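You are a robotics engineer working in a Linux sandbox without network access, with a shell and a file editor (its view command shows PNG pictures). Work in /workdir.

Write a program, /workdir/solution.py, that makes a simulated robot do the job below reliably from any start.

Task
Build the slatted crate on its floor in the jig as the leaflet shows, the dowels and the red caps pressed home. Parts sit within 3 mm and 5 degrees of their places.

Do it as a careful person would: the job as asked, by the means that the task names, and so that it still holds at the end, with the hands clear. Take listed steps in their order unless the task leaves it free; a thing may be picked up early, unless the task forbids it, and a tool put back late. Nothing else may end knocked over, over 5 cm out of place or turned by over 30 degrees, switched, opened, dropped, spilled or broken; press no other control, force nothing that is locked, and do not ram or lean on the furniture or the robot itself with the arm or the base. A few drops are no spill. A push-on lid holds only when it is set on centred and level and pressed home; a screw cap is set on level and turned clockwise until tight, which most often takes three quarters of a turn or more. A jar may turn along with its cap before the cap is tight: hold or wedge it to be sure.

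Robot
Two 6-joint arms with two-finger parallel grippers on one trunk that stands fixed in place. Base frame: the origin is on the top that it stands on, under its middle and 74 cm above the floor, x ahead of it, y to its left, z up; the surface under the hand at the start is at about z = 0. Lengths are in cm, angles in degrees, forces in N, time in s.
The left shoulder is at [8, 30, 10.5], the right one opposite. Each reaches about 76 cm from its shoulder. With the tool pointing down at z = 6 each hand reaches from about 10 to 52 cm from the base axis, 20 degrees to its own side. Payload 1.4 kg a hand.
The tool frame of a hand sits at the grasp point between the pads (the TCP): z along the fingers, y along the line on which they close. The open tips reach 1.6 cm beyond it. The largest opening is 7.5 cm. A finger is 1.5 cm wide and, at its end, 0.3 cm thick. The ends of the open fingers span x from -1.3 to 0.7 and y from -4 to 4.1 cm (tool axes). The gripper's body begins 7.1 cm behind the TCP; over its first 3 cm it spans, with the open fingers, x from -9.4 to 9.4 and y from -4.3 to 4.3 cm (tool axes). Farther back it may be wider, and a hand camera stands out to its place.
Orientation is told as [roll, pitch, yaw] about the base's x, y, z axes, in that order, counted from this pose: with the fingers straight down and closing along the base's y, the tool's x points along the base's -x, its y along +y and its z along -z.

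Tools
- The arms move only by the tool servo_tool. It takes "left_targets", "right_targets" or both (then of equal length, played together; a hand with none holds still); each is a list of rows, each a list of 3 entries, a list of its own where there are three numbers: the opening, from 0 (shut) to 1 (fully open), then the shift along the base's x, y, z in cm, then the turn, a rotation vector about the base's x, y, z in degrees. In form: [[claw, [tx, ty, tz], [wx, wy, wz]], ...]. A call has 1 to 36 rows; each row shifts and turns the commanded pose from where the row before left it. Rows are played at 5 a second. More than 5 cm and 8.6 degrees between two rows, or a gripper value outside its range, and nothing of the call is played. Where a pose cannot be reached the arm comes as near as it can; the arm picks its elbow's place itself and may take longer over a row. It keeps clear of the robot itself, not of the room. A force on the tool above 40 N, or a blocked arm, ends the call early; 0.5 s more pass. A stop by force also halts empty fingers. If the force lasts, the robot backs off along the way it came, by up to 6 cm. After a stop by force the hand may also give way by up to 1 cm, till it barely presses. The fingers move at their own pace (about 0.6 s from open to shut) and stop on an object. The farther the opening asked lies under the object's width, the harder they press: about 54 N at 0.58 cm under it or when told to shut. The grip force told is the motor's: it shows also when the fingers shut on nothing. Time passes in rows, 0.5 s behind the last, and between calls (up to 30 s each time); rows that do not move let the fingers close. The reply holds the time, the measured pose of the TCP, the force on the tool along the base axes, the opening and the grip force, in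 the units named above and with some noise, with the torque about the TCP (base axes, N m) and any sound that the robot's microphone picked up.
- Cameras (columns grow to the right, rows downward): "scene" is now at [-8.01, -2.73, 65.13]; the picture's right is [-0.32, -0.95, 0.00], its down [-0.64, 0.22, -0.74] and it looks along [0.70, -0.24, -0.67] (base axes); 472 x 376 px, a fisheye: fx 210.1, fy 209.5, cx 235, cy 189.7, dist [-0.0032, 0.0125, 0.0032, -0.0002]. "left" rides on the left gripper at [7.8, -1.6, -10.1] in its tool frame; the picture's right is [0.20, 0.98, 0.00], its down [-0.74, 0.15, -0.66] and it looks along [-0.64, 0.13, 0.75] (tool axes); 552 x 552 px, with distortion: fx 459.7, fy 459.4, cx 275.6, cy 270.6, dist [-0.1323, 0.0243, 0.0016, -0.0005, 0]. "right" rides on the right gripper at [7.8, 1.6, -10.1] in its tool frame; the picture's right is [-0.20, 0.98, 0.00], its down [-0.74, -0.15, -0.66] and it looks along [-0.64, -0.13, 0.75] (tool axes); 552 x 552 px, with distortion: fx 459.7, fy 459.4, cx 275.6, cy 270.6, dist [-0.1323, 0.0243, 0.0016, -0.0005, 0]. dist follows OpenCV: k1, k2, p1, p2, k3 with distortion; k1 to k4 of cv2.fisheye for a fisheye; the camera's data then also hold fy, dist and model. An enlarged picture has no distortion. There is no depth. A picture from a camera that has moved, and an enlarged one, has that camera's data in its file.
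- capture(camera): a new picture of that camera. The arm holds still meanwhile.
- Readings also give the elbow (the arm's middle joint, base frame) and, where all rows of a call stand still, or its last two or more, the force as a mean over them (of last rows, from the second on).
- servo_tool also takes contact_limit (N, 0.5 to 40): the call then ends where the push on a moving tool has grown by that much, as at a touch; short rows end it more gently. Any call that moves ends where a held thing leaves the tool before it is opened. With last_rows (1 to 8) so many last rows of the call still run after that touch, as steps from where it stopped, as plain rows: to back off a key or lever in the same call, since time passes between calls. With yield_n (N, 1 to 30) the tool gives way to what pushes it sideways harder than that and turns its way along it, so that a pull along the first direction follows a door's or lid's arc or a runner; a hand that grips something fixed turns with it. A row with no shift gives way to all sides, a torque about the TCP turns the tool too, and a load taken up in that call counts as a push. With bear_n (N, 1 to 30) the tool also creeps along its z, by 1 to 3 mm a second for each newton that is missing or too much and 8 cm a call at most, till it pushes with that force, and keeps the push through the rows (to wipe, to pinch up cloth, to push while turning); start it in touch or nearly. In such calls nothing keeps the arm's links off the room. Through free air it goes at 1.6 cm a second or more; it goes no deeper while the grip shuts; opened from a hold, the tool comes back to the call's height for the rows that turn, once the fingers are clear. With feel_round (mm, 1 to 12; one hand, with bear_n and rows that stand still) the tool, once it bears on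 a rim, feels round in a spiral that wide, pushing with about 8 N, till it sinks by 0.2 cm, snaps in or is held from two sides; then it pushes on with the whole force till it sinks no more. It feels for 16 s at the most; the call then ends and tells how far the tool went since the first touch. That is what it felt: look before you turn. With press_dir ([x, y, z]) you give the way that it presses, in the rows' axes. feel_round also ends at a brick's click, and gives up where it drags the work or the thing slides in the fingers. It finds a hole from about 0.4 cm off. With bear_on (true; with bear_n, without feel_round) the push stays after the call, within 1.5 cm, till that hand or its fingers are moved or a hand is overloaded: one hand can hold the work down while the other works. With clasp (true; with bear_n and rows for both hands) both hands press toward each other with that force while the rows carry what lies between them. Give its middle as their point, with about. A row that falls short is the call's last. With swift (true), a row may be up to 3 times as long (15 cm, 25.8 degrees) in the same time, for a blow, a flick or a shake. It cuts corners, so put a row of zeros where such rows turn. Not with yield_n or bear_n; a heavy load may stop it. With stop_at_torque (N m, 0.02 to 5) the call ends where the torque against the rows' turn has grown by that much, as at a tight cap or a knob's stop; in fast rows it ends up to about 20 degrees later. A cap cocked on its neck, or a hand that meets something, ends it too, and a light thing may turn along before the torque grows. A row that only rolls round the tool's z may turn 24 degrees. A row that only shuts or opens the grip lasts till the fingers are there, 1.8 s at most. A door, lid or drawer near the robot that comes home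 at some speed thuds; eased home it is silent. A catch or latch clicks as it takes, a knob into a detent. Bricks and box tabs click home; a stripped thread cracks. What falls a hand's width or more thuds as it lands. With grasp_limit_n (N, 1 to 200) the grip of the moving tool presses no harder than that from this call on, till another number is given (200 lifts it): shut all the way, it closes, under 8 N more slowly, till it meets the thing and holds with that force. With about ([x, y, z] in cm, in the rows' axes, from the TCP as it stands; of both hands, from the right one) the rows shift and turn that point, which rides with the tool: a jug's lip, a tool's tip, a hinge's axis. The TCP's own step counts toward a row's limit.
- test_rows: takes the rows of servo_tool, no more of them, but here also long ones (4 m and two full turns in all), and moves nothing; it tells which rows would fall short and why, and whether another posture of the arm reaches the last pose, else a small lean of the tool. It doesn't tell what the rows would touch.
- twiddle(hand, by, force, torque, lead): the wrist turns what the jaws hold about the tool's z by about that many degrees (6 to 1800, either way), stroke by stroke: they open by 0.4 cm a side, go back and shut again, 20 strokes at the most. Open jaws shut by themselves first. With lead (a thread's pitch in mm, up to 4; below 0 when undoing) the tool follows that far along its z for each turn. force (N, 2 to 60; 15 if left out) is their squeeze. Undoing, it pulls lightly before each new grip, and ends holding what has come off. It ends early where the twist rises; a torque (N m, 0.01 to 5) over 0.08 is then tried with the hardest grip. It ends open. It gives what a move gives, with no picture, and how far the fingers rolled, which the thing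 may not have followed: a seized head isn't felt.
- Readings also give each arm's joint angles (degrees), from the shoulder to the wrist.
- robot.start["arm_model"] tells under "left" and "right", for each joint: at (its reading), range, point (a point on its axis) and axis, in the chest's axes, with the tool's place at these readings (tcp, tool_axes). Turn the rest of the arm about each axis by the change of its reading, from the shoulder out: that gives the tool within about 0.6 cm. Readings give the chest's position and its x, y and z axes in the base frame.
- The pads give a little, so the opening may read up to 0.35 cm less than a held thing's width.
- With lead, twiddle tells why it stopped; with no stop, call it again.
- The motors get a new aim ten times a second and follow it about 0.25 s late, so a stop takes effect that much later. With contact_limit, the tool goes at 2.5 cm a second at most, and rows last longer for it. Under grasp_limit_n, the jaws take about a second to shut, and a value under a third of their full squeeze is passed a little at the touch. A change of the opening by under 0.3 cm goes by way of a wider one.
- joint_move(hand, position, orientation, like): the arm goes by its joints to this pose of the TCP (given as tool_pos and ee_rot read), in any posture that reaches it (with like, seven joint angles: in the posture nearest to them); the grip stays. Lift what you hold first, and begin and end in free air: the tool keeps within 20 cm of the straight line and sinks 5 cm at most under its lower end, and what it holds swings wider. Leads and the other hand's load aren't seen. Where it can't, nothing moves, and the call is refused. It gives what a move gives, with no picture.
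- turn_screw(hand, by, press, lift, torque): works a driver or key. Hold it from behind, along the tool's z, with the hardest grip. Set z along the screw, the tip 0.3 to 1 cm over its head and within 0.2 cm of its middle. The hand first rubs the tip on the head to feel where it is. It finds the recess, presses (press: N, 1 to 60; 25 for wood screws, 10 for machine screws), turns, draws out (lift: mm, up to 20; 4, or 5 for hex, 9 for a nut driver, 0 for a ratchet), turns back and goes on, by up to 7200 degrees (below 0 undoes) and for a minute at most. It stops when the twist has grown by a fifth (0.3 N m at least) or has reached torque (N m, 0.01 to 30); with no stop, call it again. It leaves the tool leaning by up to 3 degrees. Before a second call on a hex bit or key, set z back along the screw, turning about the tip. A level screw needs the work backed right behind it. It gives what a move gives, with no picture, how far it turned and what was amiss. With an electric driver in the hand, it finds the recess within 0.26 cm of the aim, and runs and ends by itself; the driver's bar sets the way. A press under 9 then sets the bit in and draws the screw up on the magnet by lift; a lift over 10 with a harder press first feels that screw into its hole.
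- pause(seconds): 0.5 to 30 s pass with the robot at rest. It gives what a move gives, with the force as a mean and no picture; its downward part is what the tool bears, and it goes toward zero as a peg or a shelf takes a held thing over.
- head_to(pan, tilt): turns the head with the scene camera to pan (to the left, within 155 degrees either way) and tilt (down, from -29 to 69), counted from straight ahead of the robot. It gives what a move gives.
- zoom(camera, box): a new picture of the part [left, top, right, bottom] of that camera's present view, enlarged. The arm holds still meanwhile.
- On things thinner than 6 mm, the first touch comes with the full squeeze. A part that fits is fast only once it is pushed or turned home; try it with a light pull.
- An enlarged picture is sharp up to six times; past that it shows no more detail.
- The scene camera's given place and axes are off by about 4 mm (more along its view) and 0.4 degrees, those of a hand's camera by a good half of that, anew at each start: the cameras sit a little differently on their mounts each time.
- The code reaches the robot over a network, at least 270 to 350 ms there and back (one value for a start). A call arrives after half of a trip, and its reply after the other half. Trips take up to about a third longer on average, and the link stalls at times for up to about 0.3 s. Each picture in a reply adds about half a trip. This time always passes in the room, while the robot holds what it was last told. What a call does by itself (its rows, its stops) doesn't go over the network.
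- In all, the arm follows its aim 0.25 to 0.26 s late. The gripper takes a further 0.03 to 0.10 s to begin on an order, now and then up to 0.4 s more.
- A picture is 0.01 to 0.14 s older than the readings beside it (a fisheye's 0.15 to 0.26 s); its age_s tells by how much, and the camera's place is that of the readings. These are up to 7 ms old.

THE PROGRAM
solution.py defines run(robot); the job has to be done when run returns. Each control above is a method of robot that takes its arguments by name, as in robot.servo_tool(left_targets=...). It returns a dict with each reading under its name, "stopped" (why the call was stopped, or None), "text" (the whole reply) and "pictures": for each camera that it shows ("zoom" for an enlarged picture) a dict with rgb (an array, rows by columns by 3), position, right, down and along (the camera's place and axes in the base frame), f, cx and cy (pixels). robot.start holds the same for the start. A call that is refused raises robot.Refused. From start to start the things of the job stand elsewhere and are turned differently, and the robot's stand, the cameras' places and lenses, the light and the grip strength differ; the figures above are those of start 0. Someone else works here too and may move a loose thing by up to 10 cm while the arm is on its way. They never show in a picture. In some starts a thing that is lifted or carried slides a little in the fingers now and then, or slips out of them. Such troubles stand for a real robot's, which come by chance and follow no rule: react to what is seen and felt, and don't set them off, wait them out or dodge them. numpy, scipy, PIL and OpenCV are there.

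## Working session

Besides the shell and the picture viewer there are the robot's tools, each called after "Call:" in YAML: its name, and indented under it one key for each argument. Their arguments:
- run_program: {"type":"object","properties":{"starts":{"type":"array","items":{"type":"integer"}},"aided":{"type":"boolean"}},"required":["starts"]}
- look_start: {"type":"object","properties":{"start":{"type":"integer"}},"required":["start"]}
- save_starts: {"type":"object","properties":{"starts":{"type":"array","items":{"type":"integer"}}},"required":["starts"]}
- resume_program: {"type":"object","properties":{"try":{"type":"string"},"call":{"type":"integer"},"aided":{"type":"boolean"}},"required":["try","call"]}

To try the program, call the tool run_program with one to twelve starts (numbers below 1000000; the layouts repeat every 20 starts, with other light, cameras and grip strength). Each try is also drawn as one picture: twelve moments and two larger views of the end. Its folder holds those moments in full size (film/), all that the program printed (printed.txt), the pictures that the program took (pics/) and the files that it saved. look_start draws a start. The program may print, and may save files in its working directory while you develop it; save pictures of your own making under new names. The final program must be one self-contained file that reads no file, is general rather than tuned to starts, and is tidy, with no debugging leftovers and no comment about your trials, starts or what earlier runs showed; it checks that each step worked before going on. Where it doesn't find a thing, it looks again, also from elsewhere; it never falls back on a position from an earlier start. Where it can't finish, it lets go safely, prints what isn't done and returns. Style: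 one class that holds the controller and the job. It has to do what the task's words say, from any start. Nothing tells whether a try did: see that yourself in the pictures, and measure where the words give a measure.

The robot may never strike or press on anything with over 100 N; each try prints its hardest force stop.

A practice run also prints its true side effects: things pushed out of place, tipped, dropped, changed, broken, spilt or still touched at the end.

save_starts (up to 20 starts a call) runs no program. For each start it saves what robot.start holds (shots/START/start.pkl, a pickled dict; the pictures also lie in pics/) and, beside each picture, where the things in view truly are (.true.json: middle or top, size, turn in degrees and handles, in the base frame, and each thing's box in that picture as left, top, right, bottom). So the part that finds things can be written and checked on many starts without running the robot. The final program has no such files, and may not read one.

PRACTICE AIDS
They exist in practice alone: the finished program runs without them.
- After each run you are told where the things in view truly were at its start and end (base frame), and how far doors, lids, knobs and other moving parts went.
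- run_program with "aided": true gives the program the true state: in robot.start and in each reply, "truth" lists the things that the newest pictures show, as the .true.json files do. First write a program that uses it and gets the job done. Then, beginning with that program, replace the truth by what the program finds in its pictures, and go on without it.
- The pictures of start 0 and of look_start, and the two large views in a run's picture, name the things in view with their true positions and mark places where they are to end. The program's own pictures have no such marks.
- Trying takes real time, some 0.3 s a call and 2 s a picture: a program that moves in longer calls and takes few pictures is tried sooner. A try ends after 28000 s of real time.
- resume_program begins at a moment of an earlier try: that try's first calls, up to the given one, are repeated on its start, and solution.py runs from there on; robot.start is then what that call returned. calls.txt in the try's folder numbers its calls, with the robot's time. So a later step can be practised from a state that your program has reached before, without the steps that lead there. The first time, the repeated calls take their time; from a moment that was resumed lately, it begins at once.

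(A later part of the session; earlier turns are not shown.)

```bash
cd /workdir && cat src/n_handle.py
```

```text
    # ------------------------------------------------------------ picking up and putting down
    # A goal lists the tracks that would do for a part, each with its cost. A track is a list of the part's poses.

    def way_out(self, arm, T, moves, gap, balls):
        """The first of these moves (inward, up, tilt) that takes the tool clear from a pose; the pose it ends in."""
        inward = unit((FOOT[arm.hand] - T[:3, 3]) * [1, 1, 0])
        for margin, (back, up, tilt) in itertools.product((1.1, 0.3), moves):
            end = pose(turn(np.cross(EZ, inward) * tilt * DEG) @ T[:3, :3], T[:3, 3] + back * inward + up * EZ)
            if self.posture(arm, end, [gap], balls, margin) is not None and all(
                    self.posture(arm, U, [gap], balls, 0.15) is not None for U in straight(T, end, 1.2)[:-1]):
                return end
        return None

    def plan_pick(self, arm, thing, hold, scene, limit):
        """The cheapest way, under a limit, for an arm to get this hold on a thing where it lies; or None."""
        shape, lying, options = thing.shape, self.where(thing), []
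        for cost, T in grasps(shape, lying, hold, scene.leans):
            q = self.posture(arm, T, [], None)
            if q is not None:
                options.append((cost + strain(arm, q) / 2 + self.dislike(arm, q), T, q))
        width = width_in(shape, hold)
        racked = shape.name == "dowel" and not is_fallen(shape, lying)
        lifts = [(0, RACK_TOP + 0.8 - lying[2, 3], 0)] if racked else APPROACHES
        for cost, T, q in sorted(options, key=lambda entry: entry[0]):
            if cost >= limit or self.room(arm, q, width, scene.others) < 0.25:
                continue
            skew, roll = np.abs(T[:3, 1] @ lying[:3, :3])[::2] * bool(shape.reach)
            for gap in [7.0] if skew > 0.1 else [3.6] if 0.07 < roll < 0.5 else max(width, 2.4) + np.array([2, 1.2]):
                if self.room(arm, q, gap, scene.all) >= 0.25:
                    above = self.way_out(arm, T, APPROACHES, gap, scene.all)
                    lift = None if above is None else self.way_out(arm, T, lifts, width, scene.others)
                    if lift is not None and all(self.allows(arm, U, gap, scene.spare) for U in (T, above, lift)):
                        return Record(cost=cost, arm=arm, thing=thing, gap=gap, above=above, lift=lift, grasp=T)
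        return None

    def dislike(self, arm, q):
        """The cost of a posture that is like those in which the arm has had a setback."""
        return sum(2.0 for other in arm.shunned if size(q - other) < 14 * DEG)

    def plan_place(self, arm, shape, hold, goal, balls, margin=1.0):
        """The goal's best track for an arm with this hold, with its cost; or None."""
        options, width = [], width_in(shape, hold)
        for cost, track in goal:
            postures = list(itertools.takewhile(lambda q: q is not None and joint_room(arm, q) > 3 * DEG * margin,
                                                (joints_for(arm, T @ hold) for T in track)))
            if len(postures) == len(track):
                cramp = max(0.0, 8 - elbow_room((track @ hold)[:, :3, 3]).min()) / 2
                options.append((cost + cramp + max(strain(arm, q) + self.dislike(arm, q) for q in postures),
                                track, postures))
        for cost, track, postures in sorted(options, key=lambda entry: entry[0]):
            if all(self.room(arm, q, width + extra, balls) > 0.3 * margin for q in postures for extra in (0, 1)):
                return cost, track
        return None

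    def plan_fetch(self, things, goal=None, last_resort=False):
        """The cheapest pick of one of these things; with a goal, one whose hold also serves there."""
        best, least = None, np.inf
        leans, spare = (ALL_LEANS, 0.0) if last_resort else (SLIGHT_LEANS if goal else STEEP_LEANS, 0.7)
        for thing in things:
            scene = Record(all=self.obstacles(), others=self.obstacles(thing), leans=leans, spare=spare)
            lying = self.where(thing)
            for (cost, hold), arm in itertools.product(holds(thing.shape, lying), self.arms.values()):
                if size(lying[:3, 3] - FOOT[arm.hand]) > 76 or cost >= least or goal and is_sideways(hold):
                    continue
                place = self.plan_place(arm, thing.shape, hold, goal, scene.others) if goal else (0.0,)
                if place is not None and cost + place[0] < least:
                    pick = self.plan_pick(arm, thing, hold, scene, least - cost - place[0])
                    if pick is not None:
                        pick.cost += cost + place[0]
                        best, least = pick, pick.cost
        return best

    def loosen_lying(self, thing, shift, angle):
        """Admits that a thing may have leant over where it is stuck in, or slid on what it lies on."""
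        R = self.where(thing)[:3, :3]
        propped = np.abs(R[2]).max() < math.cos(2 * DEG)
        if thing.parent is not None:
            self.loosen(thing, (shift / 5, shift / 5, 0), (angle, angle, 0))
        else:
            self.loosen(thing, shift * (EX + EY + propped * EZ), angle * (EZ + propped * (EX + EY)), axes=R.T)

    def check_lying(self, arm, thing, planned, *others):
        """Sees that a thing is still about where a pick was planned; returns the change of its pose."""
        view = self.hand_view(arm)
        self.study(view, thing, *others)
        self.loosen_lying(thing, 0.15, DEG)
        seen = self.sight(view, thing, 0.35)
        if not seen:
            self.loosen_lying(thing, 0.6, 3 * DEG)
            seen = self.sight(view, thing, 0.4) or self.sight(self.scene_view(planned[:3, 3], 15), thing, 0.4)
        spine = carry(self.where(thing), np.outer(np.arange(1.5 - thing.shape.reach, thing.shape.reach - 1, 0.5), EX))
        hollow = seen and len(seen.marks) < 45 and len(arm.shunned) < 2 and shows_table(view, spine) > 2
        if not thing.fitted and (hollow or not seen):
            thing.missed = LOST
            raise RuntimeError(f"the {thing.shape.label} isn't where it was")
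        if size((self.where(thing) - planned)[:3, 3]) > 1.0 or size((self.where(thing) - planned)[:3, 0]) > 0.1:
            raise RuntimeError(f"the {thing.shape.label} has moved")
        return self.where(thing) @ inverse(planned)

    def pick(self, plan):
        """Looks at the thing on the way down and grips it; lifts a loose one and sees how it lies in the fingers."""
        arm, thing = plan.arm, plan.thing
        planned = self.where(thing)
        self.attempt = arm, joints_for(arm, plan.grasp)
        self.make_way(arm, [joints_for(arm, T) for T in (plan.above, plan.grasp, plan.lift)])
        if not all(self.allows(arm, T, plan.gap) for T in (plan.grasp, plan.above, plan.lift)):
            raise RuntimeError("the robot's own body is in the way")
        self.travel(arm, joints_for(arm, plan.above), plan.gap)
        change = self.check_lying(arm, thing, planned)
        self.glide(arm, change @ straight(plan.grasp, plan.above, 0.5)[5])
        change = self.check_lying(arm, thing, planned, *self.things)
        self.glide(arm, change @ plan.grasp)
        self.settle(arm, EZ, carry(change @ plan.grasp, EZ), 0.07 if thing.parent else 0.12)
        self.grip(arm, thing)
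        if not thing.fitted:
            if self.is_in_the_way(thing):
                self.raise_load(arm)
            else:
                self.glide(arm, shifted(change @ plan.lift, self.draw_out(arm)), 0.8)
            self.check_load(arm)
        return arm

    def draw_out(self, arm):
        """Slides the load sideways if it reaches under the raised plate of an arm's foot; returns that shift."""
        if clearance(placed(arm.load.shape.solid, self.where(arm.load)), stand_balls()) > 0.3:
            return ORIGIN
        T, balls = shifted(self.where(arm), 0.8 * EZ), self.obstacles()

        def worth(shift):
            q = joints_for(arm, shifted(T, shift))
            return -9 if q is None else min(self.room(arm, q, arm.gap, balls, arm.load), 0.8) - size(shift) / 20

        shift = max((length * way for length in (1, 2, 3, 4) for way in circle(12)), key=worth)
        self.say("  draw out", shift, worth(shift))  #DEV
        self.glide(arm, shifted(T, shift), 0.5, learn=0)
        return shift

    def grip(self, arm, thing):
        """Shuts the fingers on a thing, which centres it between the pads and squares it, but for a bar's roll."""
        shape = thing.shape
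        arm.width = width_in(shape, inverse(self.where(thing)) @ self.where(arm))
        self.set_fingers(arm, 0.0)
        if abs(arm.gap + 0.12 - arm.width) > 0.3:
            self.set_fingers(arm, 0.0)
        if abs(arm.gap + 0.12 - arm.width) > 0.3:
            thing.missed = LOST
            raise RuntimeError(f"the fingers didn't close on the {shape.label}")
        tool = self.where(arm)
        T = inverse(tool) @ self.where(thing)
        across = unit(EY - T[:3, 2] * T[1, 2])
        if shape.reach or abs(T[1, 2]) > 0.7:
            across = max((*T[:3, 1:3].T, *-T[:3, 1:3].T), key=lambda axis: axis[1])
        axis = np.cross(across, EY)
        pivot = EZ + across * ((carry(T, middle_of(shape)) - EZ) @ across)
        swing = unit(axis) * math.asin(size(axis))
        roll = swing @ T[:3, 0] if shape.reach else 0.0
        R = turn(swing - 0.6 * roll * T[:3, 0])
        self.attach(thing, arm, tool @ pose(R, pivot * [1, 0, 1] - R @ pivot) @ T, 0.03 + abs(roll) / 3, 0.7 * DEG)
        self.loosen(thing, 0, 0.35 * roll * EX)
        arm.load, arm.doubts, thing.missed = thing, 2 * (abs(roll) > 9 * DEG), 0
        self.loosen_load(arm, 0.12, 1.5 * DEG)

    def loosen_load(self, arm, shift, angle, skew=0.07):
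        """A held thing can slide along the pads and turn about the line between them; askew, it turns any way."""
        T = arm.load.T
        skew += 4 * min(abs(T[1, 2]), size(T[1, :2]))
        self.loosen(arm.load, (shift, 0.003, shift), (angle * skew, angle, angle * skew),
                    axes=T[:3, :3].T, pivot=carry(inverse(T), 0.7 * EZ))

    def check_load(self, arm):
        """Makes sure that the hand still has its load and finds its pose in the fingers; returns the picture."""
        thing = arm.load
        if arm.gap < arm.width - 0.5:
            raise RuntimeError(f"the {thing.shape.label} slipped out of the fingers")
        view = self.hand_view(arm)
        self.loosen_load(arm, 0.03, 0.4 * DEG)
        if self.sight(view, thing, 0.33) is False:
            self.find_in_hand(arm, self.outside_views(arm) + [view])
        return view

    def outside_views(self, arm):
        """Pictures of a hand's load and what is under it, by the other hand if it is out and by the scene camera."""
        other, point, work = self.arms[OTHER[arm.hand]], self.where(arm.load)[:3, 3], self.on_floor(5 * EZ)
        views = [] if self.is_parked(other) else [self.hand_view(other)]
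        return views + [self.scene_view(point + (work - point) / max(3, size(work - point) / 5), 15)]

    def find_in_hand(self, arm, views):
        """Finds by these pictures how a load lies that may have slid or turned far in the fingers."""
        thing = arm.load

        def suppose(change):
            if change is not None:
                angle, slide = change
                thing.T = hinge(1, angle * DEG, EZ) @ shifted(thing.T, -EZ) @ pose(p=slide * EX)
                self.loosen(thing, 0.06, (0.3 + 4 * EX * bool(thing.shape.reach)) * DEG, anew=True)
                self.loosen_load(arm, 0.5, 3 * DEG, 0.5)

        turns = {(angle, 0): 0.33 + abs(angle) / 700 for angle in range(-54, 55, 6)}
        slides = {(angle, share * thing.shape.reach): 0.4 for angle in (-8, 0, 8) for share in np.linspace(-1, 1, 14)}
        if not any(self.adopt_likeliest(thing, views, suppose, {None: 0.2, **hurdles}) for hurdles in (turns, slides)):
            raise RuntimeError(f"the {thing.shape.label} lies askew in the fingers")

    def carry_to(self, arm, track):
        """Takes the load to the start of a track, with the other arm out of the way of all of it."""
        postures = [joints_for(arm, T @ inverse(arm.load.T)) for T in track]
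        self.attempt = arm, postures[0]
        self.make_way(arm, postures)
        self.travel(arm, postures[0])

    def release(self, arm, parent, T, shift, angle):
        """Opens the fingers a little, and draws them out if one is under the load. That is then expected at T."""
        thing, arm.load, tool = arm.load, None, self.where(arm)
        self.attach(thing, parent, T, shift, angle)
        self.set_fingers(arm, arm.width + 1.0)
        if abs(tool[2, 1]) > 0.4:
            self.glide(arm, shifted(tool, -3.8 * tool[:3, 2]), 0.5, learn=0)

    def withdraw(self, arm):
        """Opens the fingers as far as there is room and takes the hand straight out from the work."""
        balls, q, T = self.obstacles(), self.true_joints(arm), self.where(arm)
        gap = max((arm.opening, 3.8, 4.6), key=lambda gap: round(self.room(arm, q, gap, balls), 1) + gap / 100)
        if gap > arm.opening + 0.3:
            self.set_fingers(arm, gap)
        out = self.way_out(arm, T, APPROACHES, arm.opening, balls)
        if out is None:
            out = tool_pose(arm, q + DETOURS[0])
        self.make_way(arm, [joints_for(arm, out)])
        self.glide(arm, out, 1.2, learn=0)

    def fetch(self, kind, goal):
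        """Gets a part of this kind in hand, held so that it can go to the goal, by way of the table if need be."""
        for _ in range(5):
            arm = next((arm for arm in self.arms.values() if arm.load), None)
            if arm is None:
                parts = self.loose(kind)
                parts = [part for part in parts if self.is_in_the_way(part)] or parts
                plan = self.plan_fetch(parts, goal) or self.plan_fetch(parts)
                plan = plan or self.plan_fetch(parts, last_resort=True)
                if plan is None:
                    self.drag_nearer(parts)
                    raise RuntimeError(f"no {SHAPES[kind].label} was within reach")
                arm = self.pick(plan)
            wanted, hold = arm.load.shape.name == kind, inverse(arm.load.T)
            sound = wanted and (arm.doubts < 2 or kind == "dowel") and not is_sideways(hold)
            if sound and self.plan_place(arm, SHAPES[kind], hold, goal, self.obstacles(), 0.4):
                return arm
            self.set_down(arm, goal if wanted else None)
        raise RuntimeError(f"no hold on the {SHAPES[kind].label} serves")

    def bare_spots(self, shape):
        """Places and headings on the bare table at which a part can lie with room round it."""
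        balls, half = self.obstacles(), np.ptp(shape.hull, axis=0).max() / 2 - 1.2
        taken = KDTree(np.r_[balls[balls[:, 2] < 8, :2], self.unsafe[:, :2]])
        line, spots, found = np.outer(np.linspace(-half, half, 9), EX), lattice((9, -66, 0), (54, 66, 0), 3.0), []
        spots = spots[np.minimum(*(size(spots - foot) for foot in FOOT.values())) > 19]
        for yaw in np.arange(0, 180, 22.5 if half > 1 else 180) * DEG:
            room = taken.query((spots[:, None] + carry(hinge(2, yaw), line))[..., :2])[0].min(1)
            found += [(max(0.0, 5.5 - r), hinge(2, yaw, p)) for p, r in zip(spots, room) if r > 3.4]
        return found

    def plan_set_down(self, arm, goal):
        """A pose in which to let go of the load, and the one it will lie in, fit to be picked for the goal."""
        thing, shape, balls = arm.load, arm.load.shape, self.obstacles()
        taker = self.nearest_arms(goal[0][1][-1][:3, 3])[0] if goal else arm
        held, best, tried = thing.T, None, 0
        tipped = letting_go(shape, inverse(held))

        def rank(entry):
            mine, theirs = (entry[1][:3, 3] - FOOT[one.hand] for one in (arm, taker))
            radial = abs(unit(theirs) @ entry[1][:3, 0])
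            return 3 * entry[0] + abs(size(theirs) - 34) + abs(size(mine) - 36) / 2 - 6 * radial

        for _, spot in sorted(self.bare_spots(shape), key=rank):
            poses = [T @ tipped for T in alike(SHAPES["cap" if shape.name == "cap" else "long"], spot)]
            place = self.plan_place(arm, shape, inverse(held), [(0.0, descent(T, 4.5, 0.3)) for T in poses], balls)
            if place is None:
                continue
            T = shifted(place[1][-1], -0.3 * EZ)
            middle = carry(T, middle_of(shape)) * [1, 1, 0]
            lying = T if is_fallen(shape, tipped) else upright(T, middle - shape.hull[:, 2].min() * EZ)
            thing.parent, thing.T, arm.load = None, lying, None
            try:
                plan = goal and self.plan_fetch([thing], goal)
            finally:
                thing.parent, thing.T, arm.load = arm, held, thing
            cost, tried = plan.cost if plan else 99, tried + 1
            best = (cost, T, lying) if best is None or cost < best[0] else best
            if goal is None or best[0] < 2 + tried / 3 or tried > 30:
                break
        if best is None:
            raise RuntimeError(f"there is no room to put the {shape.label} down")
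        return best[1:]

    def set_down(self, arm, goal=None):
        """Lays the load on the table. One that is held sideways is tipped so that it falls upright."""
        thing = arm.load
        spot, lying = self.plan_set_down(arm, goal)
        self.carry_to(arm, descent(spot, 4.5, 0.3))
        self.study(self.check_load(arm), thing)
        self.glide(arm, shifted(spot, 0.08 * EZ) @ inverse(thing.T), 0.8, learn=0)
        if is_sideways(inverse(thing.T)):
            pivot = min(carry(spot, thing.shape.hull), key=lambda corner: corner[2])
            swing = pose(turn(unit(np.cross(spot[:3, 2], EZ)) * 12 * DEG), pivot)
            with suppress(RuntimeError):
                self.glide(arm, swing @ shifted(self.where(arm), -pivot), 0.6, learn=0)
        self.release(arm, None, lying, 0.01, 0.002)
        self.loosen_lying(thing, *((1.0, 8 * DEG) if spot[2, 2] < 0.99 else (0.3, 2 * DEG)))
        self.withdraw(arm)
        self.study(self.hand_view(arm))

    def set_down_loads(self):
        for arm in self.arms.values():
            if arm.load:
                self.set_down(arm)

    def strokes(self, shape, cap):
        """The goal of a slat that is to push a cap away from an arm's foot, to where there is room to grip it."""
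        start, balls, goal = self.where(cap)[:3, 3] * [1, 1, 0], self.obstacles(cap), []
        balls = balls[size(balls[:, :3] - start) < 45]
        taken = KDTree(np.r_[balls[balls[:, 2] < 8, :2], self.unsafe[:, :2]])
        for way in circle(24):
            path = start + np.outer(np.arange(1, 18), way)
            room = taken.query(path[:, :2])[0]
            passable = np.logical_and.accumulate(room > min(2.2, taken.query(start[:2])[0] - 0.05))
            costs = np.arange(len(path)) / 8 + (5 - room).clip(0) + (3.5 - elbow_room(path)).clip(0)
            costs[~passable | (room < 2.7) | (elbow_room(path) < 0.4)] = np.inf
            for side, tilt, overhang in RAKES if costs.min() < np.inf else ():
                track = stroke(shape, start, path[costs.argmin()], side, tilt * DEG, overhang)
                gap = min(clearance(placed(shape.solid, T), balls) for T in track[:2] + straight(track[1], track[-2]))
                if gap > 0.4:
                    cost = costs.min() + (tilt / 18) ** 2 + 1 / gap + 1.5 / overhang
                    goal += [(cost, [T @ hinge(2, spin) for T in track]) for spin in (0, math.pi)]
        return sorted(goal, key=lambda entry: entry[0])[:120]

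    def plan_rake(self):
        """A cap that lies too close to an arm's foot, the strokes that free it, and the pick of a slat for them."""
        for cap, kind in itertools.product(self.loose("cap"), ("long", "green", "short")):
            if elbow_room(self.where(cap)[:3, 3]) < 0 and self.loose(kind):
                goal = self.strokes(SHAPES[kind], cap)
                plan = goal and self.plan_fetch(self.loose(kind), goal)
                if plan:
                    return cap, goal, plan
        return None

    def rake(self, cap, goal, plan):
        """Pushes a cap with a slat, lays the slat down, and sees where the cap has got to."""
        arm = self.pick(plan)
        slat, start = arm.load, self.where(cap)
        balls = self.obstacles()
        places = filter(None, (self.plan_place(arm, slat.shape, inverse(slat.T), [way], balls, 0.4) for way in goal))
        for cost, track in sorted(places, key=lambda place: place[0]):
            if all(self.allows(arm, T @ inverse(slat.T), arm.width, 0.3) for T in track[:3]):
                break
        else:
            raise RuntimeError(f"the {slat.shape.label} is held badly for pushing a cap")
        self.say("  rake", cost, start[:3, 3], track[1][:3, 3], track[-2][:3, 3], track[1][:3, 0] * 10)  #DEV
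        self.carry_to(arm, track)
        self.loosen_load(arm, 0.1, DEG)
        self.study(self.check_load(arm), slat)
        self.study(self.scene_view(track[1][:3, 3], 18))
        cap.missed = LOST
        for T in (track[1], track[-2], track[-1]):
            self.glide(arm, T @ inverse(slat.T), 0.5)
        push = (track[-2] - track[1])[:3, 3]
        self.attach(cap, None, shifted(start, push - 0.9 * unit(push)), 0.01, 0.002)
        self.loosen_lying(cap, 0.8, 0.0)
        arm.shunned.append(self.attempt[1])
        self.set_down(arm)
        if self.post(arm, cap.T[:3, 3] + lattice((-2, -2, 1), (2, 2, 1), 2), (18, 24, 32), (45, 60, 75)):
            self.study(self.hand_view(arm))

    def rake_out(self):
        """Gets the caps away from the arms' feet while there is a slat to do it with."""
        for _ in range(6):
            self.set_down_loads()
            self.find_lost(self.todo[-1])
            work = self.plan_rake()
            if work is None:
                return
            self.rake(*work)
```

```bash
cd /workdir && cat src/e_grips.py src/l_move.py
```

```text
# ---------------------------------------------------------------- ways to hold the parts
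# A hold is the pose of the tool in the frame of the part.

TIP_CLEARANCE = 0.3
PRESS_PITCH = 10.4 * DEG                                          # a push straight down then runs through the wrist
PITCHES = np.array([-25, -15, -5, 3, 10, 15, 20, 25, 30, 35, 40]) * DEG
SLIGHT_LEANS = [(-6, 0), (6, 0)]                                  # the tool's roll and skew against a bar, in degrees
STEEP_LEANS = SLIGHT_LEANS + [(-12, 0), (12, 0)]
ALL_LEANS = STEEP_LEANS + [(-17, 0), (17, 0), *itertools.product((-10, -5, 0, 5, 10), (-32, -20, 20, 32))]
SWEEPS = [(5, 2.0), (10, 2.0), (15, 1.7), (22, 1.1), (30, 0.8),   # a slat's tilt, and how far its end passes a cap
          (5, 1.2), (12, 1.2), (5, 0.6), (12, 0.6), (22, 0.6)]
RAKES = [(side, *sweep) for side in (1, -1) for sweep in SWEEPS] + [(0, tilt, SLAT_HALF_WIDTH) for tilt in (3, 8, 14)]


def skimming(T, gap, level):
    """The tool pose moved up or down until its lowest fingertip is just clear of a level."""
    return shifted(T, (level + TIP_CLEARANCE - carry(T, gripper("left", gap).tips)[:, 2].min()) * EZ)


def middle_of(shape):
    return (shape.hull.min(0) + shape.hull.max(0)) / 2


def is_fallen(shape, T):
    """Whether a part in this pose lies on its side or on its head."""
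    return T[2, 2] < (abs(T[2, 1]) if shape.reach else 0.7)


def is_sideways(hold):
    """Whether the fingers are on a part's top and underside, as is no good for fitting it."""
    return abs(hold[2, 1]) > 0.7


def width_in(shape, hold):
    return round(np.ptp(shape.hull[:, 2 if is_sideways(hold) else 1]), 1)


def holds(shape, T):
    """The holds of a part that lies in this pose, each with its cost, the best first."""
    found = fallen_holds(shape, T) if is_fallen(shape, T) else upright_holds(shape)
    return sorted(found, key=lambda entry: entry[0])


def upright_holds(shape):
    for pitch in np.r_[PITCHES, np.array([46, 53, 60]) * DEG] if shape.name == "dowel" else PITCHES:
        cost = abs(pitch - PRESS_PITCH) / (20 * DEG)
        if shape.name == "dowel":
            for extra, height in ((0, 8.2), (0.7, 10.3)):
                yield 2 * min(cost, 0.75 + cost / 4) + extra, aimed((0, 0, height), 0, pitch)
        elif shape.name == "cap":
            yield 2 * cost, skimming(aimed((-math.sin(pitch), 0, 0), 0, pitch), 2.4, 0.1)
        else:
            for along in np.arange(-shape.reach, shape.reach + 1, 2):
                T = aimed((along - math.sin(pitch), 0, 0), 0, pitch)
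                yield cost + (along / 3.5) ** 2, skimming(T, 2.4, -SLAT_THICK / 2)


def fallen_holds(shape, T):
    """Holds from above on a fallen part. They cost the less, the more they come from its top."""
    if shape.reach:
        length, up = EX, max((EY, -EY, -EZ), key=lambda axis: T[2, :3] @ axis)
    elif T[2, 2] < -0.7:
        length, up = EX, -EZ
    else:
        length, up = EZ, unit(T[2, :3] * [1, 1, 0])
    for way, pitch in itertools.product((length, -length), np.r_[-40 * DEG, -33 * DEG, PITCHES]):
        lying = pose(np.array([way, np.cross(up, way), up]).T, middle_of(shape))
        half = carry(inverse(lying), shape.hull).max(0)
        offsets = {"dowel": (2.5, 4.2), "cap": ()}.get(shape.name, (2.5, shape.reach))
        for along in (0, *offsets, *np.negative(offsets)):
            tool = aimed((along - math.sin(pitch), 0, 0), 0, pitch)
            hold = lying @ skimming(tool, 2.4, -half[2] - 0.22 * (shape.name == "dowel"))
            if shape.name == "dowel":
                yield 5 - abs(along) / 2 + 2 * hold[2, 2] * np.sign(along * way[2]), hold
            else:
                yield 3 + abs(along) / 3 + 3 * hold[2, 2] + abs(pitch - PRESS_PITCH) / 2, hold


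def alike(shape, T):
    """The poses in which a part, with the same side up, looks as in this one."""
    count = 2 if shape.reach else 24
    return [T @ hinge(2, 2 * math.pi * k / count) for k in range(count)]


def turned_over(shape, T):
    return T @ hinge(0, math.pi, 2 * middle_of(shape))


def grasps(shape, T, hold, leans):
    """Tool poses, with their costs, from which the fingers close to about this hold.

    A bar may be taken with the tool rolled or skewed, which reaches farther but holds it less surely.
    """
    poses = [T] if is_fallen(shape, T) and T[2, 2] > -0.7 else alike(shape, T)
    found = [(0.0, U @ hold) for U in poses]
    if is_fallen(shape, T):
        length = T[:3, 0 if shape.reach else 2]
        pads = carry(T @ hold, EZ)
        level = max(carry(T @ hold, gripper("left", 2.4).tips)[:, 2].min() - TIP_CLEARANCE, -0.2)
        for roll in (-16, -8, 8, 16):
            tool = pose(turn(length * roll * DEG), pads) @ shifted(T @ hold, -pads)
            found.append((abs(roll) / 6, skimming(tool, width_in(shape, hold) + 1.2, level)))
    elif shape.reach:
        for U, (roll, skew) in itertools.product(poses, leans):
            lean = hinge(2, skew * DEG, hold[:3, 3] + hold[:3, 2]) @ hinge(0, roll * DEG)
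            level = -SLAT_THICK / 2 - abs(roll) / 150
            tool = skimming(lean @ pose(hold[:3, :3], -hold[:3, 2]), 7.0 if skew else 3.6, level)
            found.append((abs(roll) / 4 + abs(skew) / 6, U @ tool))
    return found


def letting_go(shape, hold):
    """The pose over the table's origin in which to let go of a part: as near to lying as the hand's bulk allows."""
    axis, body = unit(np.cross(EZ, hold[:3, 2])), gripper("left", width_in(shape, hold) + 1.0)
    if shape.reach:
        axis = np.sign(axis) * (np.abs(axis) == np.abs(axis).max())
    poses = [pose(turn(axis * tilt * DEG)) for tilt in range(0, 180, 3)]
    if shape.name == "dowel":
        poses = [hinge(1, tilt * DEG) @ hinge(2, -heading(hold[:3, 2])) for tilt in (90, *range(-90, 0, 3))]
    for T in poses:
        level = min(carry(T, shape.hull)[:, 2].min(), carry(T @ hold, body.tips)[:, 2].min())
        if carry(T @ hold, body.bulges)[:, 2].min() > level + 0.6 + 4 * (1 - T[2, 2]).clip(0, 0.2):
            break
    return shifted(T, -carry(T, middle_of(shape)) * [1, 1, 0] - level * EZ)


def strain(arm, q):
    """The cost of a posture near the joints' stops, with a stretched elbow or with a twisted wrist."""
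    return (max(0.0, 1.6 - joint_room(arm, q) / (5 * DEG)) + max(0.0, 3.2 - q[2] / (20 * DEG))
            + abs(q[4] - math.pi / 2) + abs(q[5]) / 2)


def bar_pose(shape, here, there, end, roll=0.0):
    """The pose of a bar whose hole at this end opens underneath at here, the other toward there."""
    x = unit(here - there) * end
    y = unit(np.cross(EZ, x))
    R = turn(roll * x) @ np.array([x, y, np.cross(x, y)]).T
    return pose(R, here - R @ (end * shape.reach, 0, -SLAT_THICK / 2))


def descent(T, *rises):
    """The track that comes straight down toward a pose, through these heights over it."""
    return [shifted(T, rise * EZ) for rise in rises]


def stroke(shape, start, end, side, tilt, overhang):
    """The track of a tilted slat that pushes a cap from start to end, with a side (1, -1) or its low end (0)."""
    way = unit(end - start)
    T = hinge(2, heading(-way) + side * math.pi / 2) @ hinge(1, -tilt)
    corner = carry(T, (-shape.reach - 2, side * SLAT_HALF_WIDTH, -SLAT_THICK / 2))
    T = shifted(T, overhang * side * np.cross(EZ, way) - CAP_RADIUS * way + 0.35 * EZ - corner)
    behind = start - 0.9 * way
    return [shifted(T, p) for p in (behind + 3 * EZ, *np.linspace(behind, end, 4), end - 1.5 * way + 2.5 * EZ)]


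def upright(T, p):
    """The pose at p that differs least from T while its z axis points up."""
    axis = np.cross(T[:3, 2], EZ)
    return pose(turn(unit(axis) * math.atan2(size(axis), T[2, 2])) @ T[:3, :3], p)
    # ------------------------------------------------------------ moving the arms

    def ask(self, control, **arguments):
        try:
            reply = getattr(self.robot, control)(**arguments)
        except self.robot.Refused as refusal:
            raise RuntimeError(f"{control} was refused: {refusal}") from None
        if "left_tool_pos" in reply:
            self.reading = reply
        heard = str(reply.get("heard"))
        self.snapped = (self.snapped or "snap" in heard) and "pop" not in heard
        return reply

    def read_arm(self, arm):
        q = joints_for(arm.told, self.told_pose(arm.hand))
        self.note_joints(arm, np.delete(self.reading[arm.hand + "_joint angles"], 2) * DEG if q is None else q)
        arm.gap = self.reading[arm.hand + "_finger_gap"]

    def play(self, arm, commands, back_off=True):
        """Sends commanded poses as rows. A call that is cut short is a setback; from a limit the arm backs off."""
        commands = [T for A, B in zip([arm.command] + commands, commands) for T in straight(A, B, 4.9, 8.4 * DEG)]
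        for first in range(0, len(commands), 36):
            poses = [arm.command] + commands[first:first + 36]
            rows = [servo_row(arm.opening, A, B) for A, B in zip(poses, poses[1:])]
            reply = self.ask("servo_tool", **{arm.hand + "_targets": rows})
            self.read_arm(arm)
            arm.command = poses[-1]
            if reply["stopped"] or "approached as far" in reply["text"]:
                arm.command = self.told_pose(arm.hand)
                if back_off and not reply["stopped"]:
                    reached = np.argmin([size((T - arm.command)[:3, 3]) for T in poses])
                    self.play(arm, poses[max(reached - 1, 0)::-1][:3], back_off=False)
                raise RuntimeError(f"the {arm.hand} arm stopped ({reply['stopped'] or 'out of reach'})")

    def allows(self, arm, T, gap, spare=0.0):
        """Whether the robot lets the tool take a pose, with this much to spare; near its own body it is asked."""
        links = body_poses(arm, joints_for(arm, T))
        solid = np.r_[placed(gripper(arm.hand, gap).solid, links[6]), arm_solid(links)[3:]]
        if min(clearance(solid, stand_balls()), clearance(solid[:-3], own_balls(links)[:-3])) > 4.5:
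            return True
        inward = min(((foot - T[:3, 3]) * [1, 1, 0] for foot in FOOT.values()), key=size)
        q = joints_for(arm, shifted(T, spare * unit(inward) - 0.3 * EZ))
        if q is None:
            return False
        row = servo_row(gap, arm.command, tool_pose(arm.told, q - arm.offset))
        answer = self.ask("test_rows", **{arm.hand + "_targets": [row]})["text"]
        in_the_way = "the other arm" in answer and not self.is_parked(self.arms[OTHER[arm.hand]])
        return in_the_way or "no clear posture" not in answer

    def set_fingers(self, arm, opening):
        arm.opening = min(opening, FULL_GAP)
        self.play(arm, [arm.command] * 2)

    def follow(self, arm, path, learn=0.3):
        """Goes through true joint angles, one set a row, and learns this share of what the tool misses at the end.

        A moving joint is led by its play and friction. One that rests is held in the middle of both.
        """
        last, sense, commands = self.true_joints(arm), np.zeros(6), []
        for q in path:
            going = np.abs(q - last) > LEAST_STEP
            sense, last = np.where(going, np.sign(q - last), sense), np.where(going, q, last)
            aim = within_stops(arm.told, q - self.error_map(arm, q, sense) @ self.state[arm.at], 0.7 * DEG)
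            commands.append(tool_pose(arm.told, aim + FRICTION_LAG * sense))
        self.play(arm, commands + 2 * commands[-1:])
        self.moves.append((arm.hand, len(path), learn, self.n, sense, aim, aim + FRICTION_LAG * sense, arm.q))  #DEV
        links = link_poses(arm.told, arm.q)
        H = np.linalg.inv(twist_map(inverse(links[6])) @ joint_twists(arm, links))[sense != 0] * COMMAND_SPREAD
        miss = H.T @ np.linalg.solve(H @ H.T + (0.03 * DEG) ** 2 * np.eye(len(H)), (arm.q - aim)[sense != 0])
        arm.command = arm.command @ small(learn * COMMAND_SPREAD * miss / max(1, size(miss) / 4))

    def glide(self, arm, T, pace=1.0, learn=0.3):
        """Moves the tool straight to a pose, by about this many cm a row, easing in at the end."""
        poses = straight(self.where(arm), T, pace, 3 * pace * DEG)
        if len(poses) > 1 and pace > 0.5:
            poses[-1:] = straight(poses[-2], T, pace / 2.5)
        path = [joints_for(arm, U) for U in poses]
        if any(q is None or joint_room(arm, q) < -2.5 * DEG for q in path):
            raise RuntimeError(f"the {arm.hand} arm can't get there")
        self.follow(arm, [eased(arm, q) for q in path], learn)

    def nudge(self, arm, point, target, learn=0.4):
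        """Takes a point of the tool frame to a target close by. The soft wrist rests; the stiff joints do it."""
        q = self.true_joints(arm)
        rows = int(size(target - carry(self.where(arm), point)) / 0.3) + 1
        self.follow(arm, np.linspace(q, reaching(arm, q, point, target), rows + 1)[1:], learn)

    def settle(self, arm, point, target, tolerance=0.045):
        for _ in range(5):
            if size((target - carry(self.where(arm), point)) * [1, 1, 0.4]) < tolerance:
                break
            self.nudge(arm, point, target)

    def travel(self, arm, goal, opening=None):
        """Goes to joint angles by a path that is clear of everything, if need be after parking the other arm."""
        opening = arm.opening if opening is None else opening
        self.make_way(arm, [goal])
        for margin, guesses in ((2.0, 15), (1.4, 30), (1.3, 60), (0.7, 100)):
            if guesses > 30 and goal is not PARKED:
                self.park(self.arms[OTHER[arm.hand]])
            stations = self.route(arm, goal, arm.gap if arm.load else max(arm.gap, opening), margin, guesses)
            if stations is not None:
                return self.go_along(arm, stations, opening)
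        raise RuntimeError(f"there is no clear path for the {arm.hand} arm")

    def go_along(self, arm, stations, opening):
        """Goes from one set of joint angles to the next, slowly at the bends."""
        path = np.concatenate([*np.linspace(stations[:-1], stations[1:], 30, endpoint=False, axis=1), stations[-1:]])
        poses = np.array([tool_pose(arm, q) for q in path])
        steps = np.array([as_step(inverse(A) @ B) for A, B in zip(poses, poses[1:])])
        rows = np.maximum(size(steps[:, :3]) / 3.8, size(steps[:, 3:]) / (6.5 * DEG)) * (1.25 if arm.load else 1)
        passed = np.r_[0, np.cumsum(rows)]
        from_bend = np.abs(passed[1:, None] - rows[:, None] / 2 - passed[::30]).min(1)
        clock = np.r_[0, np.cumsum(rows / np.clip(np.sqrt(from_bend / 2), 0.12, 1))]
        ticks = np.linspace(0, clock[-1], int(clock[-1]) + 2)[1:]
        arm.opening = opening
        self.follow(arm, np.array([np.interp(ticks, clock, angles) for angles in path.T]).T)

    def park(self, arm):
        if not self.is_parked(arm):
            self.travel(arm, PARKED)

    def is_parked(self, arm):
        return size(self.true_joints(arm) - PARKED) < 8 * DEG

    def make_way(self, arm, postures):
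        """Parks the other arm if it would be close to this one in any of these postures."""
        other = self.arms[OTHER[arm.hand]]
        balls = arm_balls(other, body_poses(other, self.true_joints(other)))
        for q in postures:
            links = body_poses(arm, q)
            solid = [arm_solid(links), placed(gripper(arm.hand, FULL_GAP).solid, links[6])]
            solid += [placed(arm.load.shape.solid, links[6] @ arm.load.T)] if arm.load else []
            if clearance(np.concatenate(solid), balls) < 3:
                self.park(other)
                break

    # ------------------------------------------------------------ room to move

    def obstacles(self, *without):
        """Balls on everything that stands on the table, but for these things and what the hands hold."""
        standing = [thing for thing in self.things
                    if not any(thing is other for other in (*without, *(arm.load for arm in self.arms.values())))]
        parts = [carry_balls(self.where(thing), thing.shape.balls) for thing in standing]
        return np.concatenate(parts + [self.furniture, self.clutter])

    def room(self, arm, q, gap, balls, load=None):
        """The least clearance of an arm and its load; parts far from the fingertips count as bigger."""
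        links = body_poses(arm, q)
        tool, body = links[6], gripper(arm.hand, round(gap, 1))
        own = np.r_[own_balls(links), self.parked_balls[OTHER[arm.hand]]]
        offset = balls[:, :3] - carry(tool, (0, 0, -7))
        distance = np.sqrt(np.einsum("ij,ij->i", offset, offset)) - balls[:, 3]
        solid = placed(np.r_[body.solid[:6], grown(body.solid[6:], 0.3)], tool)
        gaps = [carry(tool, body.tips)[:, 2].min() + 0.2, carry(tool, body.bulges)[:, 2].min() - 0.4,
                clearance(solid, np.r_[own, balls[distance < 15]]),
                clearance(arm_solid(links)[2:], balls[(balls[:, 2] > 7.5) & (distance < 45)]) - 0.6]
        if load is not None:
            gaps += [carry(tool @ load.T, load.shape.hull)[:, 2].min() + 0.5,
                     clearance(placed(load.shape.solid, tool @ load.T), np.r_[own, balls[distance < 26]])]
        return min(gaps)

    def posture(self, arm, T, gaps, balls, margin=0.3, load=None):
        """The joint angles for a tool pose, if it is in reach and clear with the fingers at each of these gaps."""
        q = joints_for(arm, T)
        if q is None or joint_room(arm, q) < 2.5 * DEG or any(self.room(arm, q, g, balls, load) < margin for g in gaps):
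            return None
        return q

    def route(self, arm, goal, gap, margin, guesses):
        """Joint angles to pass through on the shortest clear way; near its ends less room will do."""
        other = self.arms[OTHER[arm.hand]]
        balls = arm_balls(other, body_poses(other, self.true_joints(other))) + [0, 0, 0, 1]
        balls, start = np.r_[self.obstacles(), balls], self.true_joints(arm)
        ends = [(q, self.room(arm, q, gap, balls, arm.load) - 0.2) for q in (start, goal)]

        def spare_room(q):
            wanted = min([margin] + [room + 0.07 * size((q - end) * JOINT_REACH) for end, room in ends])
            return self.room(arm, q, gap, balls, arm.load) - wanted

        def clear(a, b):
            length, gone = size((b - a) * JOINT_REACH), 0.0
            while gone < length:
                spare = spare_room(a + (b - a) * gone / length)
                if spare < 0:
                    return False
                gone += 0.7 + 0.7 * min(spare, 3)
            return True

        mix = self.chance.uniform(-0.2, 1.2, (guesses, 1)).clip(0, 1)
        guessed = start + mix * (goal - start) + self.chance.normal((0, -12, -10, 5, 0, 0), 14, (guesses, 6)) * DEG
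        between = within_stops(arm, np.r_[start + DETOURS, goal + DETOURS, guessed], 3 * DEG)
        nodes = np.array([start, goal] + [q for q in between if spare_room(q) > 0])
        lengths, checked = size((nodes[:, None] - nodes) * JOINT_REACH) + 8, set()
        while True:
            distance, onward = dijkstra(lengths, indices=1, return_predecessors=True)
            if np.isinf(distance[0]):
                return None
            way = [0]
            while way[-1] != 1:
                way.append(onward[way[-1]])
            for a, b in zip(way, way[1:]):
                if (a, b) not in checked and not clear(nodes[a], nodes[b]):
                    lengths[a, b] = lengths[b, a] = 0
                    break
                checked.add((a, b))
            else:
                return nodes[way]
```

```bash
cd /workdir && cat src/o_mend.py; ls -d runs/040* tries/040* 2>/dev/null | head -20; cat pv.py | head -20
```

```text
    # ------------------------------------------------------------ mending what went wrong

    def free_hands(self):
        """Takes both hands clear of the work. A part that is started in its place stays there; another stays held."""
        for arm in self.arms.values():
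            thing = arm.load
            if thing and thing.fitted:
                self.leave(arm)
            elif thing and arm.gap < arm.width - 0.5:
                print(f"A {thing.shape.label} slipped from the {arm.hand} hand.")
                self.attach(thing, None, self.where(thing), 0, 0)
                arm.load, thing.missed, thing.sockets = None, LOST, {}
            elif thing:
                arm.doubts += 1
                self.raise_load(arm)
                continue
            if arm.opening == 0:
                self.set_fingers(arm, arm.gap + 1.0)
            if self.room(arm, self.true_joints(arm), arm.gap, self.obstacles()) < 0.9:
                self.withdraw(arm)

    def check_crate(self):
        """Makes sure that the crate stands where it stood, if need be with the empty hands out of the view."""
        for _ in range(2):
            view = self.scene_view(self.on_floor(6 * EZ), 16)
            seen = [self.sight(view, part, 0.35) for part in self.things if part.fitted]
            if seen.count(False) < 2 + 3 * sum(map(bool, seen)):
                return
            for arm in self.arms.values():
                if not arm.load:
                    self.park(arm)
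        raise RuntimeError("the crate has left its place in the jig")

    def raise_load(self, arm):
        """Lifts the load straight up until it is clear of everything."""
        balls, path = self.obstacles(), [self.true_joints(arm)]
        while self.room(arm, path[-1], arm.gap, balls, arm.load) < 0.7 and len(path) < 32:
            q = joints_for(arm, shifted(self.where(arm), 0.4 * len(path) * EZ))
            if q is None:
                break
            path.append(eased(arm, q))
        self.follow(arm, path, learn=0)
        sockets, arm.load.sockets = arm.load.sockets, {}
        self.disturb(sockets.values(), 1.5 * DEG)

    def plan_drag(self, arm, bar, end):
        """The cost and the tool's track for drawing a bar toward an arm with the shut fingertips in one hole."""
        hole, balls = carry(self.where(bar), (end * bar.shape.reach, 0, SLAT_THICK / 2 - 0.3)), self.obstacles(bar)
        taken = KDTree(np.r_[balls[balls[:, 2] < 4, :2], self.unsafe[:, :2]])
        outward, options = heading(hole - FOOT[arm.hand]), []
        for aside, length, pitch in itertools.product(range(-45, 46, 15), (10, 7, 5), (10, 20, 30, 36, 41, 45, 48)):
            way = -length * hinge(2, outward + aside * DEG)[:3, 0]
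            swept = np.linspace(hole + np.outer(np.linspace(0.3, 1.2, 8), way), self.where(bar)[:3, 3] + way / 3, 5)
            room = taken.query(swept[..., :2])[0].min()
            T = aimed(ORIGIN, outward, pitch * DEG)
            T = shifted(T, hole - carry(T, (0.65, 0, 1.65)))
            track = [shifted(T, shift) for shift in (1.8 * EZ, ORIGIN, way / 2, way, way + 3 * EZ)]
            shoved = max(0.0, -end * unit(way) @ self.where(bar)[:3, 0])
            options.append((abs(aside) / 40 + pitch / 30 - length / 4 + 3 * shoved + max(0.0, 3.5 - room), track))
        for cost, track in sorted(options, key=lambda entry: entry[0]):
            if all(self.posture(arm, T, [0.0], balls) is not None for T in track):
                return cost, track
        return np.inf, None

    def drag_nearer(self, parts):
        """Draws a bar that no grasp reaches over the table, after which it has to be looked for."""
        bars = [part for part in parts if part.shape.reach and not is_fallen(part.shape, self.where(part))]
        plans = [(*self.plan_drag(arm, bar, end), arm, bar)
                 for bar, arm, end in itertools.product(bars, self.arms.values(), (1, -1))]
        _, track, arm, bar = min(plans, key=lambda plan: plan[0], default=[None] * 4)
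        if track is not None:
            self.say("drag", arm.hand, track[1][:3, 3], track[-2][:3, 3], joints_for(arm, track[1]) / DEG)  #DEV
            self.make_way(arm, [joints_for(arm, T) for T in track])
            self.travel(arm, joints_for(arm, track[0]), 0.0)
            change = self.check_lying(arm, bar, self.where(bar))
            bar.missed = LOST
            for T in track[1:]:
                self.glide(arm, change @ T, 0.5, learn=0)

    def find_lost(self, place):
        """Looks for each part that isn't where it was; for one that this place can't do without, all over the table."""
        for thing in [thing for thing in self.things if thing.missed >= LOST]:
            self.lost.append(Record(kind=thing.shape.name, last=self.where(thing), searches=0))
            if thing.fitted:
                self.unassign(thing)
            self.forget(thing)
        for lost in self.lost:
            if lost.searches < 2 or lost.kind == place.kind and not (place.part or self.loose(place.kind)):
                around = [lost.last] * 3 + [pose(p=(28, y, 0)) for y in (0, 45, -45)]
                lost.searches += 1
                if self.locate(lost.kind, around[lost.searches % 6 - 1], 12 + 6 * min(lost.searches, 3)):
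                    self.lost = [other for other in self.lost if other is not lost]
                elif lost.searches == 1 and size((lost.last - self.floor.T)[:2, 3]) < 15:
                    raise RuntimeError(f"a {SHAPES[lost.kind].label} may lie on the crate")
        for part in self.loose(place.kind):
            if not (place.part or part.parent) and self.is_started(place, part):
                self.attach(part, self.floor, self.where(part), 0.1, DEG)
                self.assign(place, part)

    def is_in_the_way(self, part):
        """Whether a loose part reaches over the crate's floor."""
        points = carry(inverse(self.floor.T) @ self.where(part), part.shape.balls[:, :3])
        return (np.abs(points[:, :2]) < (8.5, 12.5)).all(1).any()

    def locate(self, kind, last, spread):
        """Finds a part again near its last known pose, however it lies now, by pictures from several sides."""
        centre, clutter = last[:3, 3] * [1, 1, 0], self.clutter
        covered = KDTree(np.r_[self.unsafe[:, :2], clutter[:, :2]])
        self.clutter = np.r_[clutter, balls_at(centre + lattice((-20, -20, 3), (20, 20, 3), 4), 2.8)]
        try:
            for arm in self.arms.values():
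                self.park(arm)
            views = [self.study(self.scene_view(centre, spread + 8))]
            guesses = self.guess_poses(kind, centre, spread, views, covered)
            for attempt in range(6):
                aim = guesses[attempt // 2 % len(guesses)][0][:3, 3] if guesses and attempt % 3 != 1 else centre
                arms = [arm for arm in self.nearest_arms(aim) if not arm.load]
                arm = arms[attempt // 3 % len(arms)]
                self.park(self.arms[OTHER[arm.hand]])
                area = aim + np.r_[lattice((-10, -10, 1), (10, 10, 1), 5), lattice((-2, -2, 1), (2, 2, 1), 2)]
                if self.post(arm, area, (26, 33, 42), (40, 55, 70), heading(aim - views[-1].T[:3, 3]) + attempt / 3):
                    views.append(self.study(self.hand_view(arm)))
                    guesses = self.guess_poses(kind, centre, spread, views, covered)
                    if self.enter_best(kind, sum(guesses, [last]), views):
                        return True
            return False
        finally:
            self.clutter = clutter

    def guess_poses(self, kind, centre, spread, views, covered):
        """Sets of poses in which a part would explain holes, or patches of its colour, that nothing known explains."""
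        shape, solids, chart = SHAPES[kind], self.solids(0.2), new_chart()
        for view in views:
            add_to_chart(chart, view, [solids])
        flat = [[T] for name, T in chart_bars(chart, {kind}) + chart_caps(chart)
                if name == kind and size(T[:3, 3] - centre) < spread and covered.query(T[:2, 3])[0] > 0.7]
        low = centre + (-spread - 8, -spread - 8, 0.5)
        points = low + 0.5 * np.stack(np.mgrid[:4 * spread + 32, :4 * spread + 32, :34], -1)
        from_furniture = KDTree(self.furniture[:, :2]).query(points[:, :, 0, :2])[0][..., None]
        in_reach = points[..., 2] < np.maximum(4.2, 22 - 1.5 * from_furniture)
        votes = np.full(in_reach.shape, -2.0 * len(views))
        unlike = [thing for thing in self.things if ({thing.shape.colour} ^ {shape.colour}) & {"red", "green"}]
        known = solids, self.solids(0.2, *unlike), covered
        votes[in_reach] = sum(colour_votes(view, shape.colour, points[in_reach], *known) for view in views)
        votes -= points[..., 2] / 30
        return flat[:2] + [poses_along(shape, low + 0.5 * middle, axis) for middle, axis in likely_axes(votes, shape)]

    def enter_best(self, kind, guesses, views):
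        """Enters a part at the guess whose outline fits best in the newest hand picture and the scene's."""
        shape, trials = SHAPES[kind], []
        for T in guesses:
            with self.supposing():
                thing = self.new_thing(kind, T, 0.4, (9 * DEG, 2.5 * DEG, 2.5 * DEG) if shape.reach else 4 * DEG)
                fits = [self.sight(view, thing, 0.4) for view in (views[-1], views[0])]
            if fits[0] and fits[1] is not False and (fits[1] or len(views) > 2):
                trials.append((sum((fit.hits - 0.45).sum() for fit in fits if fit), thing.T))
        for worth, T in sorted(trials, key=lambda trial: -trial[0]):
            gap = clearance(self.solids(0.0), carry_balls(T, shape.balls))
            self.say("  located", kind, worth, T[:3, 3], T[:3, 0], T[:3, 2], gap)  #DEV
            rests = -1.05 < gap < 1.0 or kind == "dowel" and gap < 0 and abs(T[2, 2]) > 0.99
            if worth > (18 if shape.reach else 7) and rests and carry(T, shape.hull)[:, 2].min() > -0.33:
                thing = self.new_thing(kind, tidied(shape, T), 0.15, DEG)
                self.sight(views[-1], thing)
                self.sight(views[0], thing)
                return True
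        return False

runs/040_start1000
runs/040_start1001
runs/040_start1003
runs/040_start1004
runs/040_start1005
runs/040_start1006
runs/040_start1010
runs/040_start1011
runs/040_start1014
runs/040_start1015
runs/040_start1016
runs/040_start1018
# pv.py RUN call... [cols= size= crop=red] : raw pictures of a final run by call number
import sys,glob,cv2,numpy as np,os
kw=dict(a.split('=') for a in sys.argv[2:] if '=' in a)
d='/workdir/runs/'+sys.argv[1]
calls=[l.split() for l in open(d+'/calls.txt')]
pc=[int(c[0]) for c in calls if c[3] in('capture','zoom')]
fs=sorted(glob.glob(d+'/pics/*.png'),key=lambda f:int(os.path.basename(f).split('_')[0]))
fs=[f for f in fs if int(os.path.basename(f).split('_')[0])>0]
print(len(pc),len(fs),[os.path.basename(f) for f in fs[:6]+fs[-4:]])
m=dict(zip(pc[::-1],fs[::-1])); S=int(kw.get('size',400)); cols=int(kw.get('cols',3)); ims=[]
for n in [int(a) for a in sys.argv[2:] if a.isdigit()]:
    im=cv2.resize(cv2.imread(m[n]),(S,S),interpolation=cv2.INTER_AREA); cv2.putText(im,f'{n} {os.path.basename(m[n])}',(3,14),0,0.5,(255,0,255)); ims.append(im)
while len(ims)%cols: ims.append(0*ims[0])
cv2.imwrite('/workdir/v/a.png',np.vstack([np.hstack(ims[i:i+cols]) for i in range(0,len(ims),cols)]))
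```

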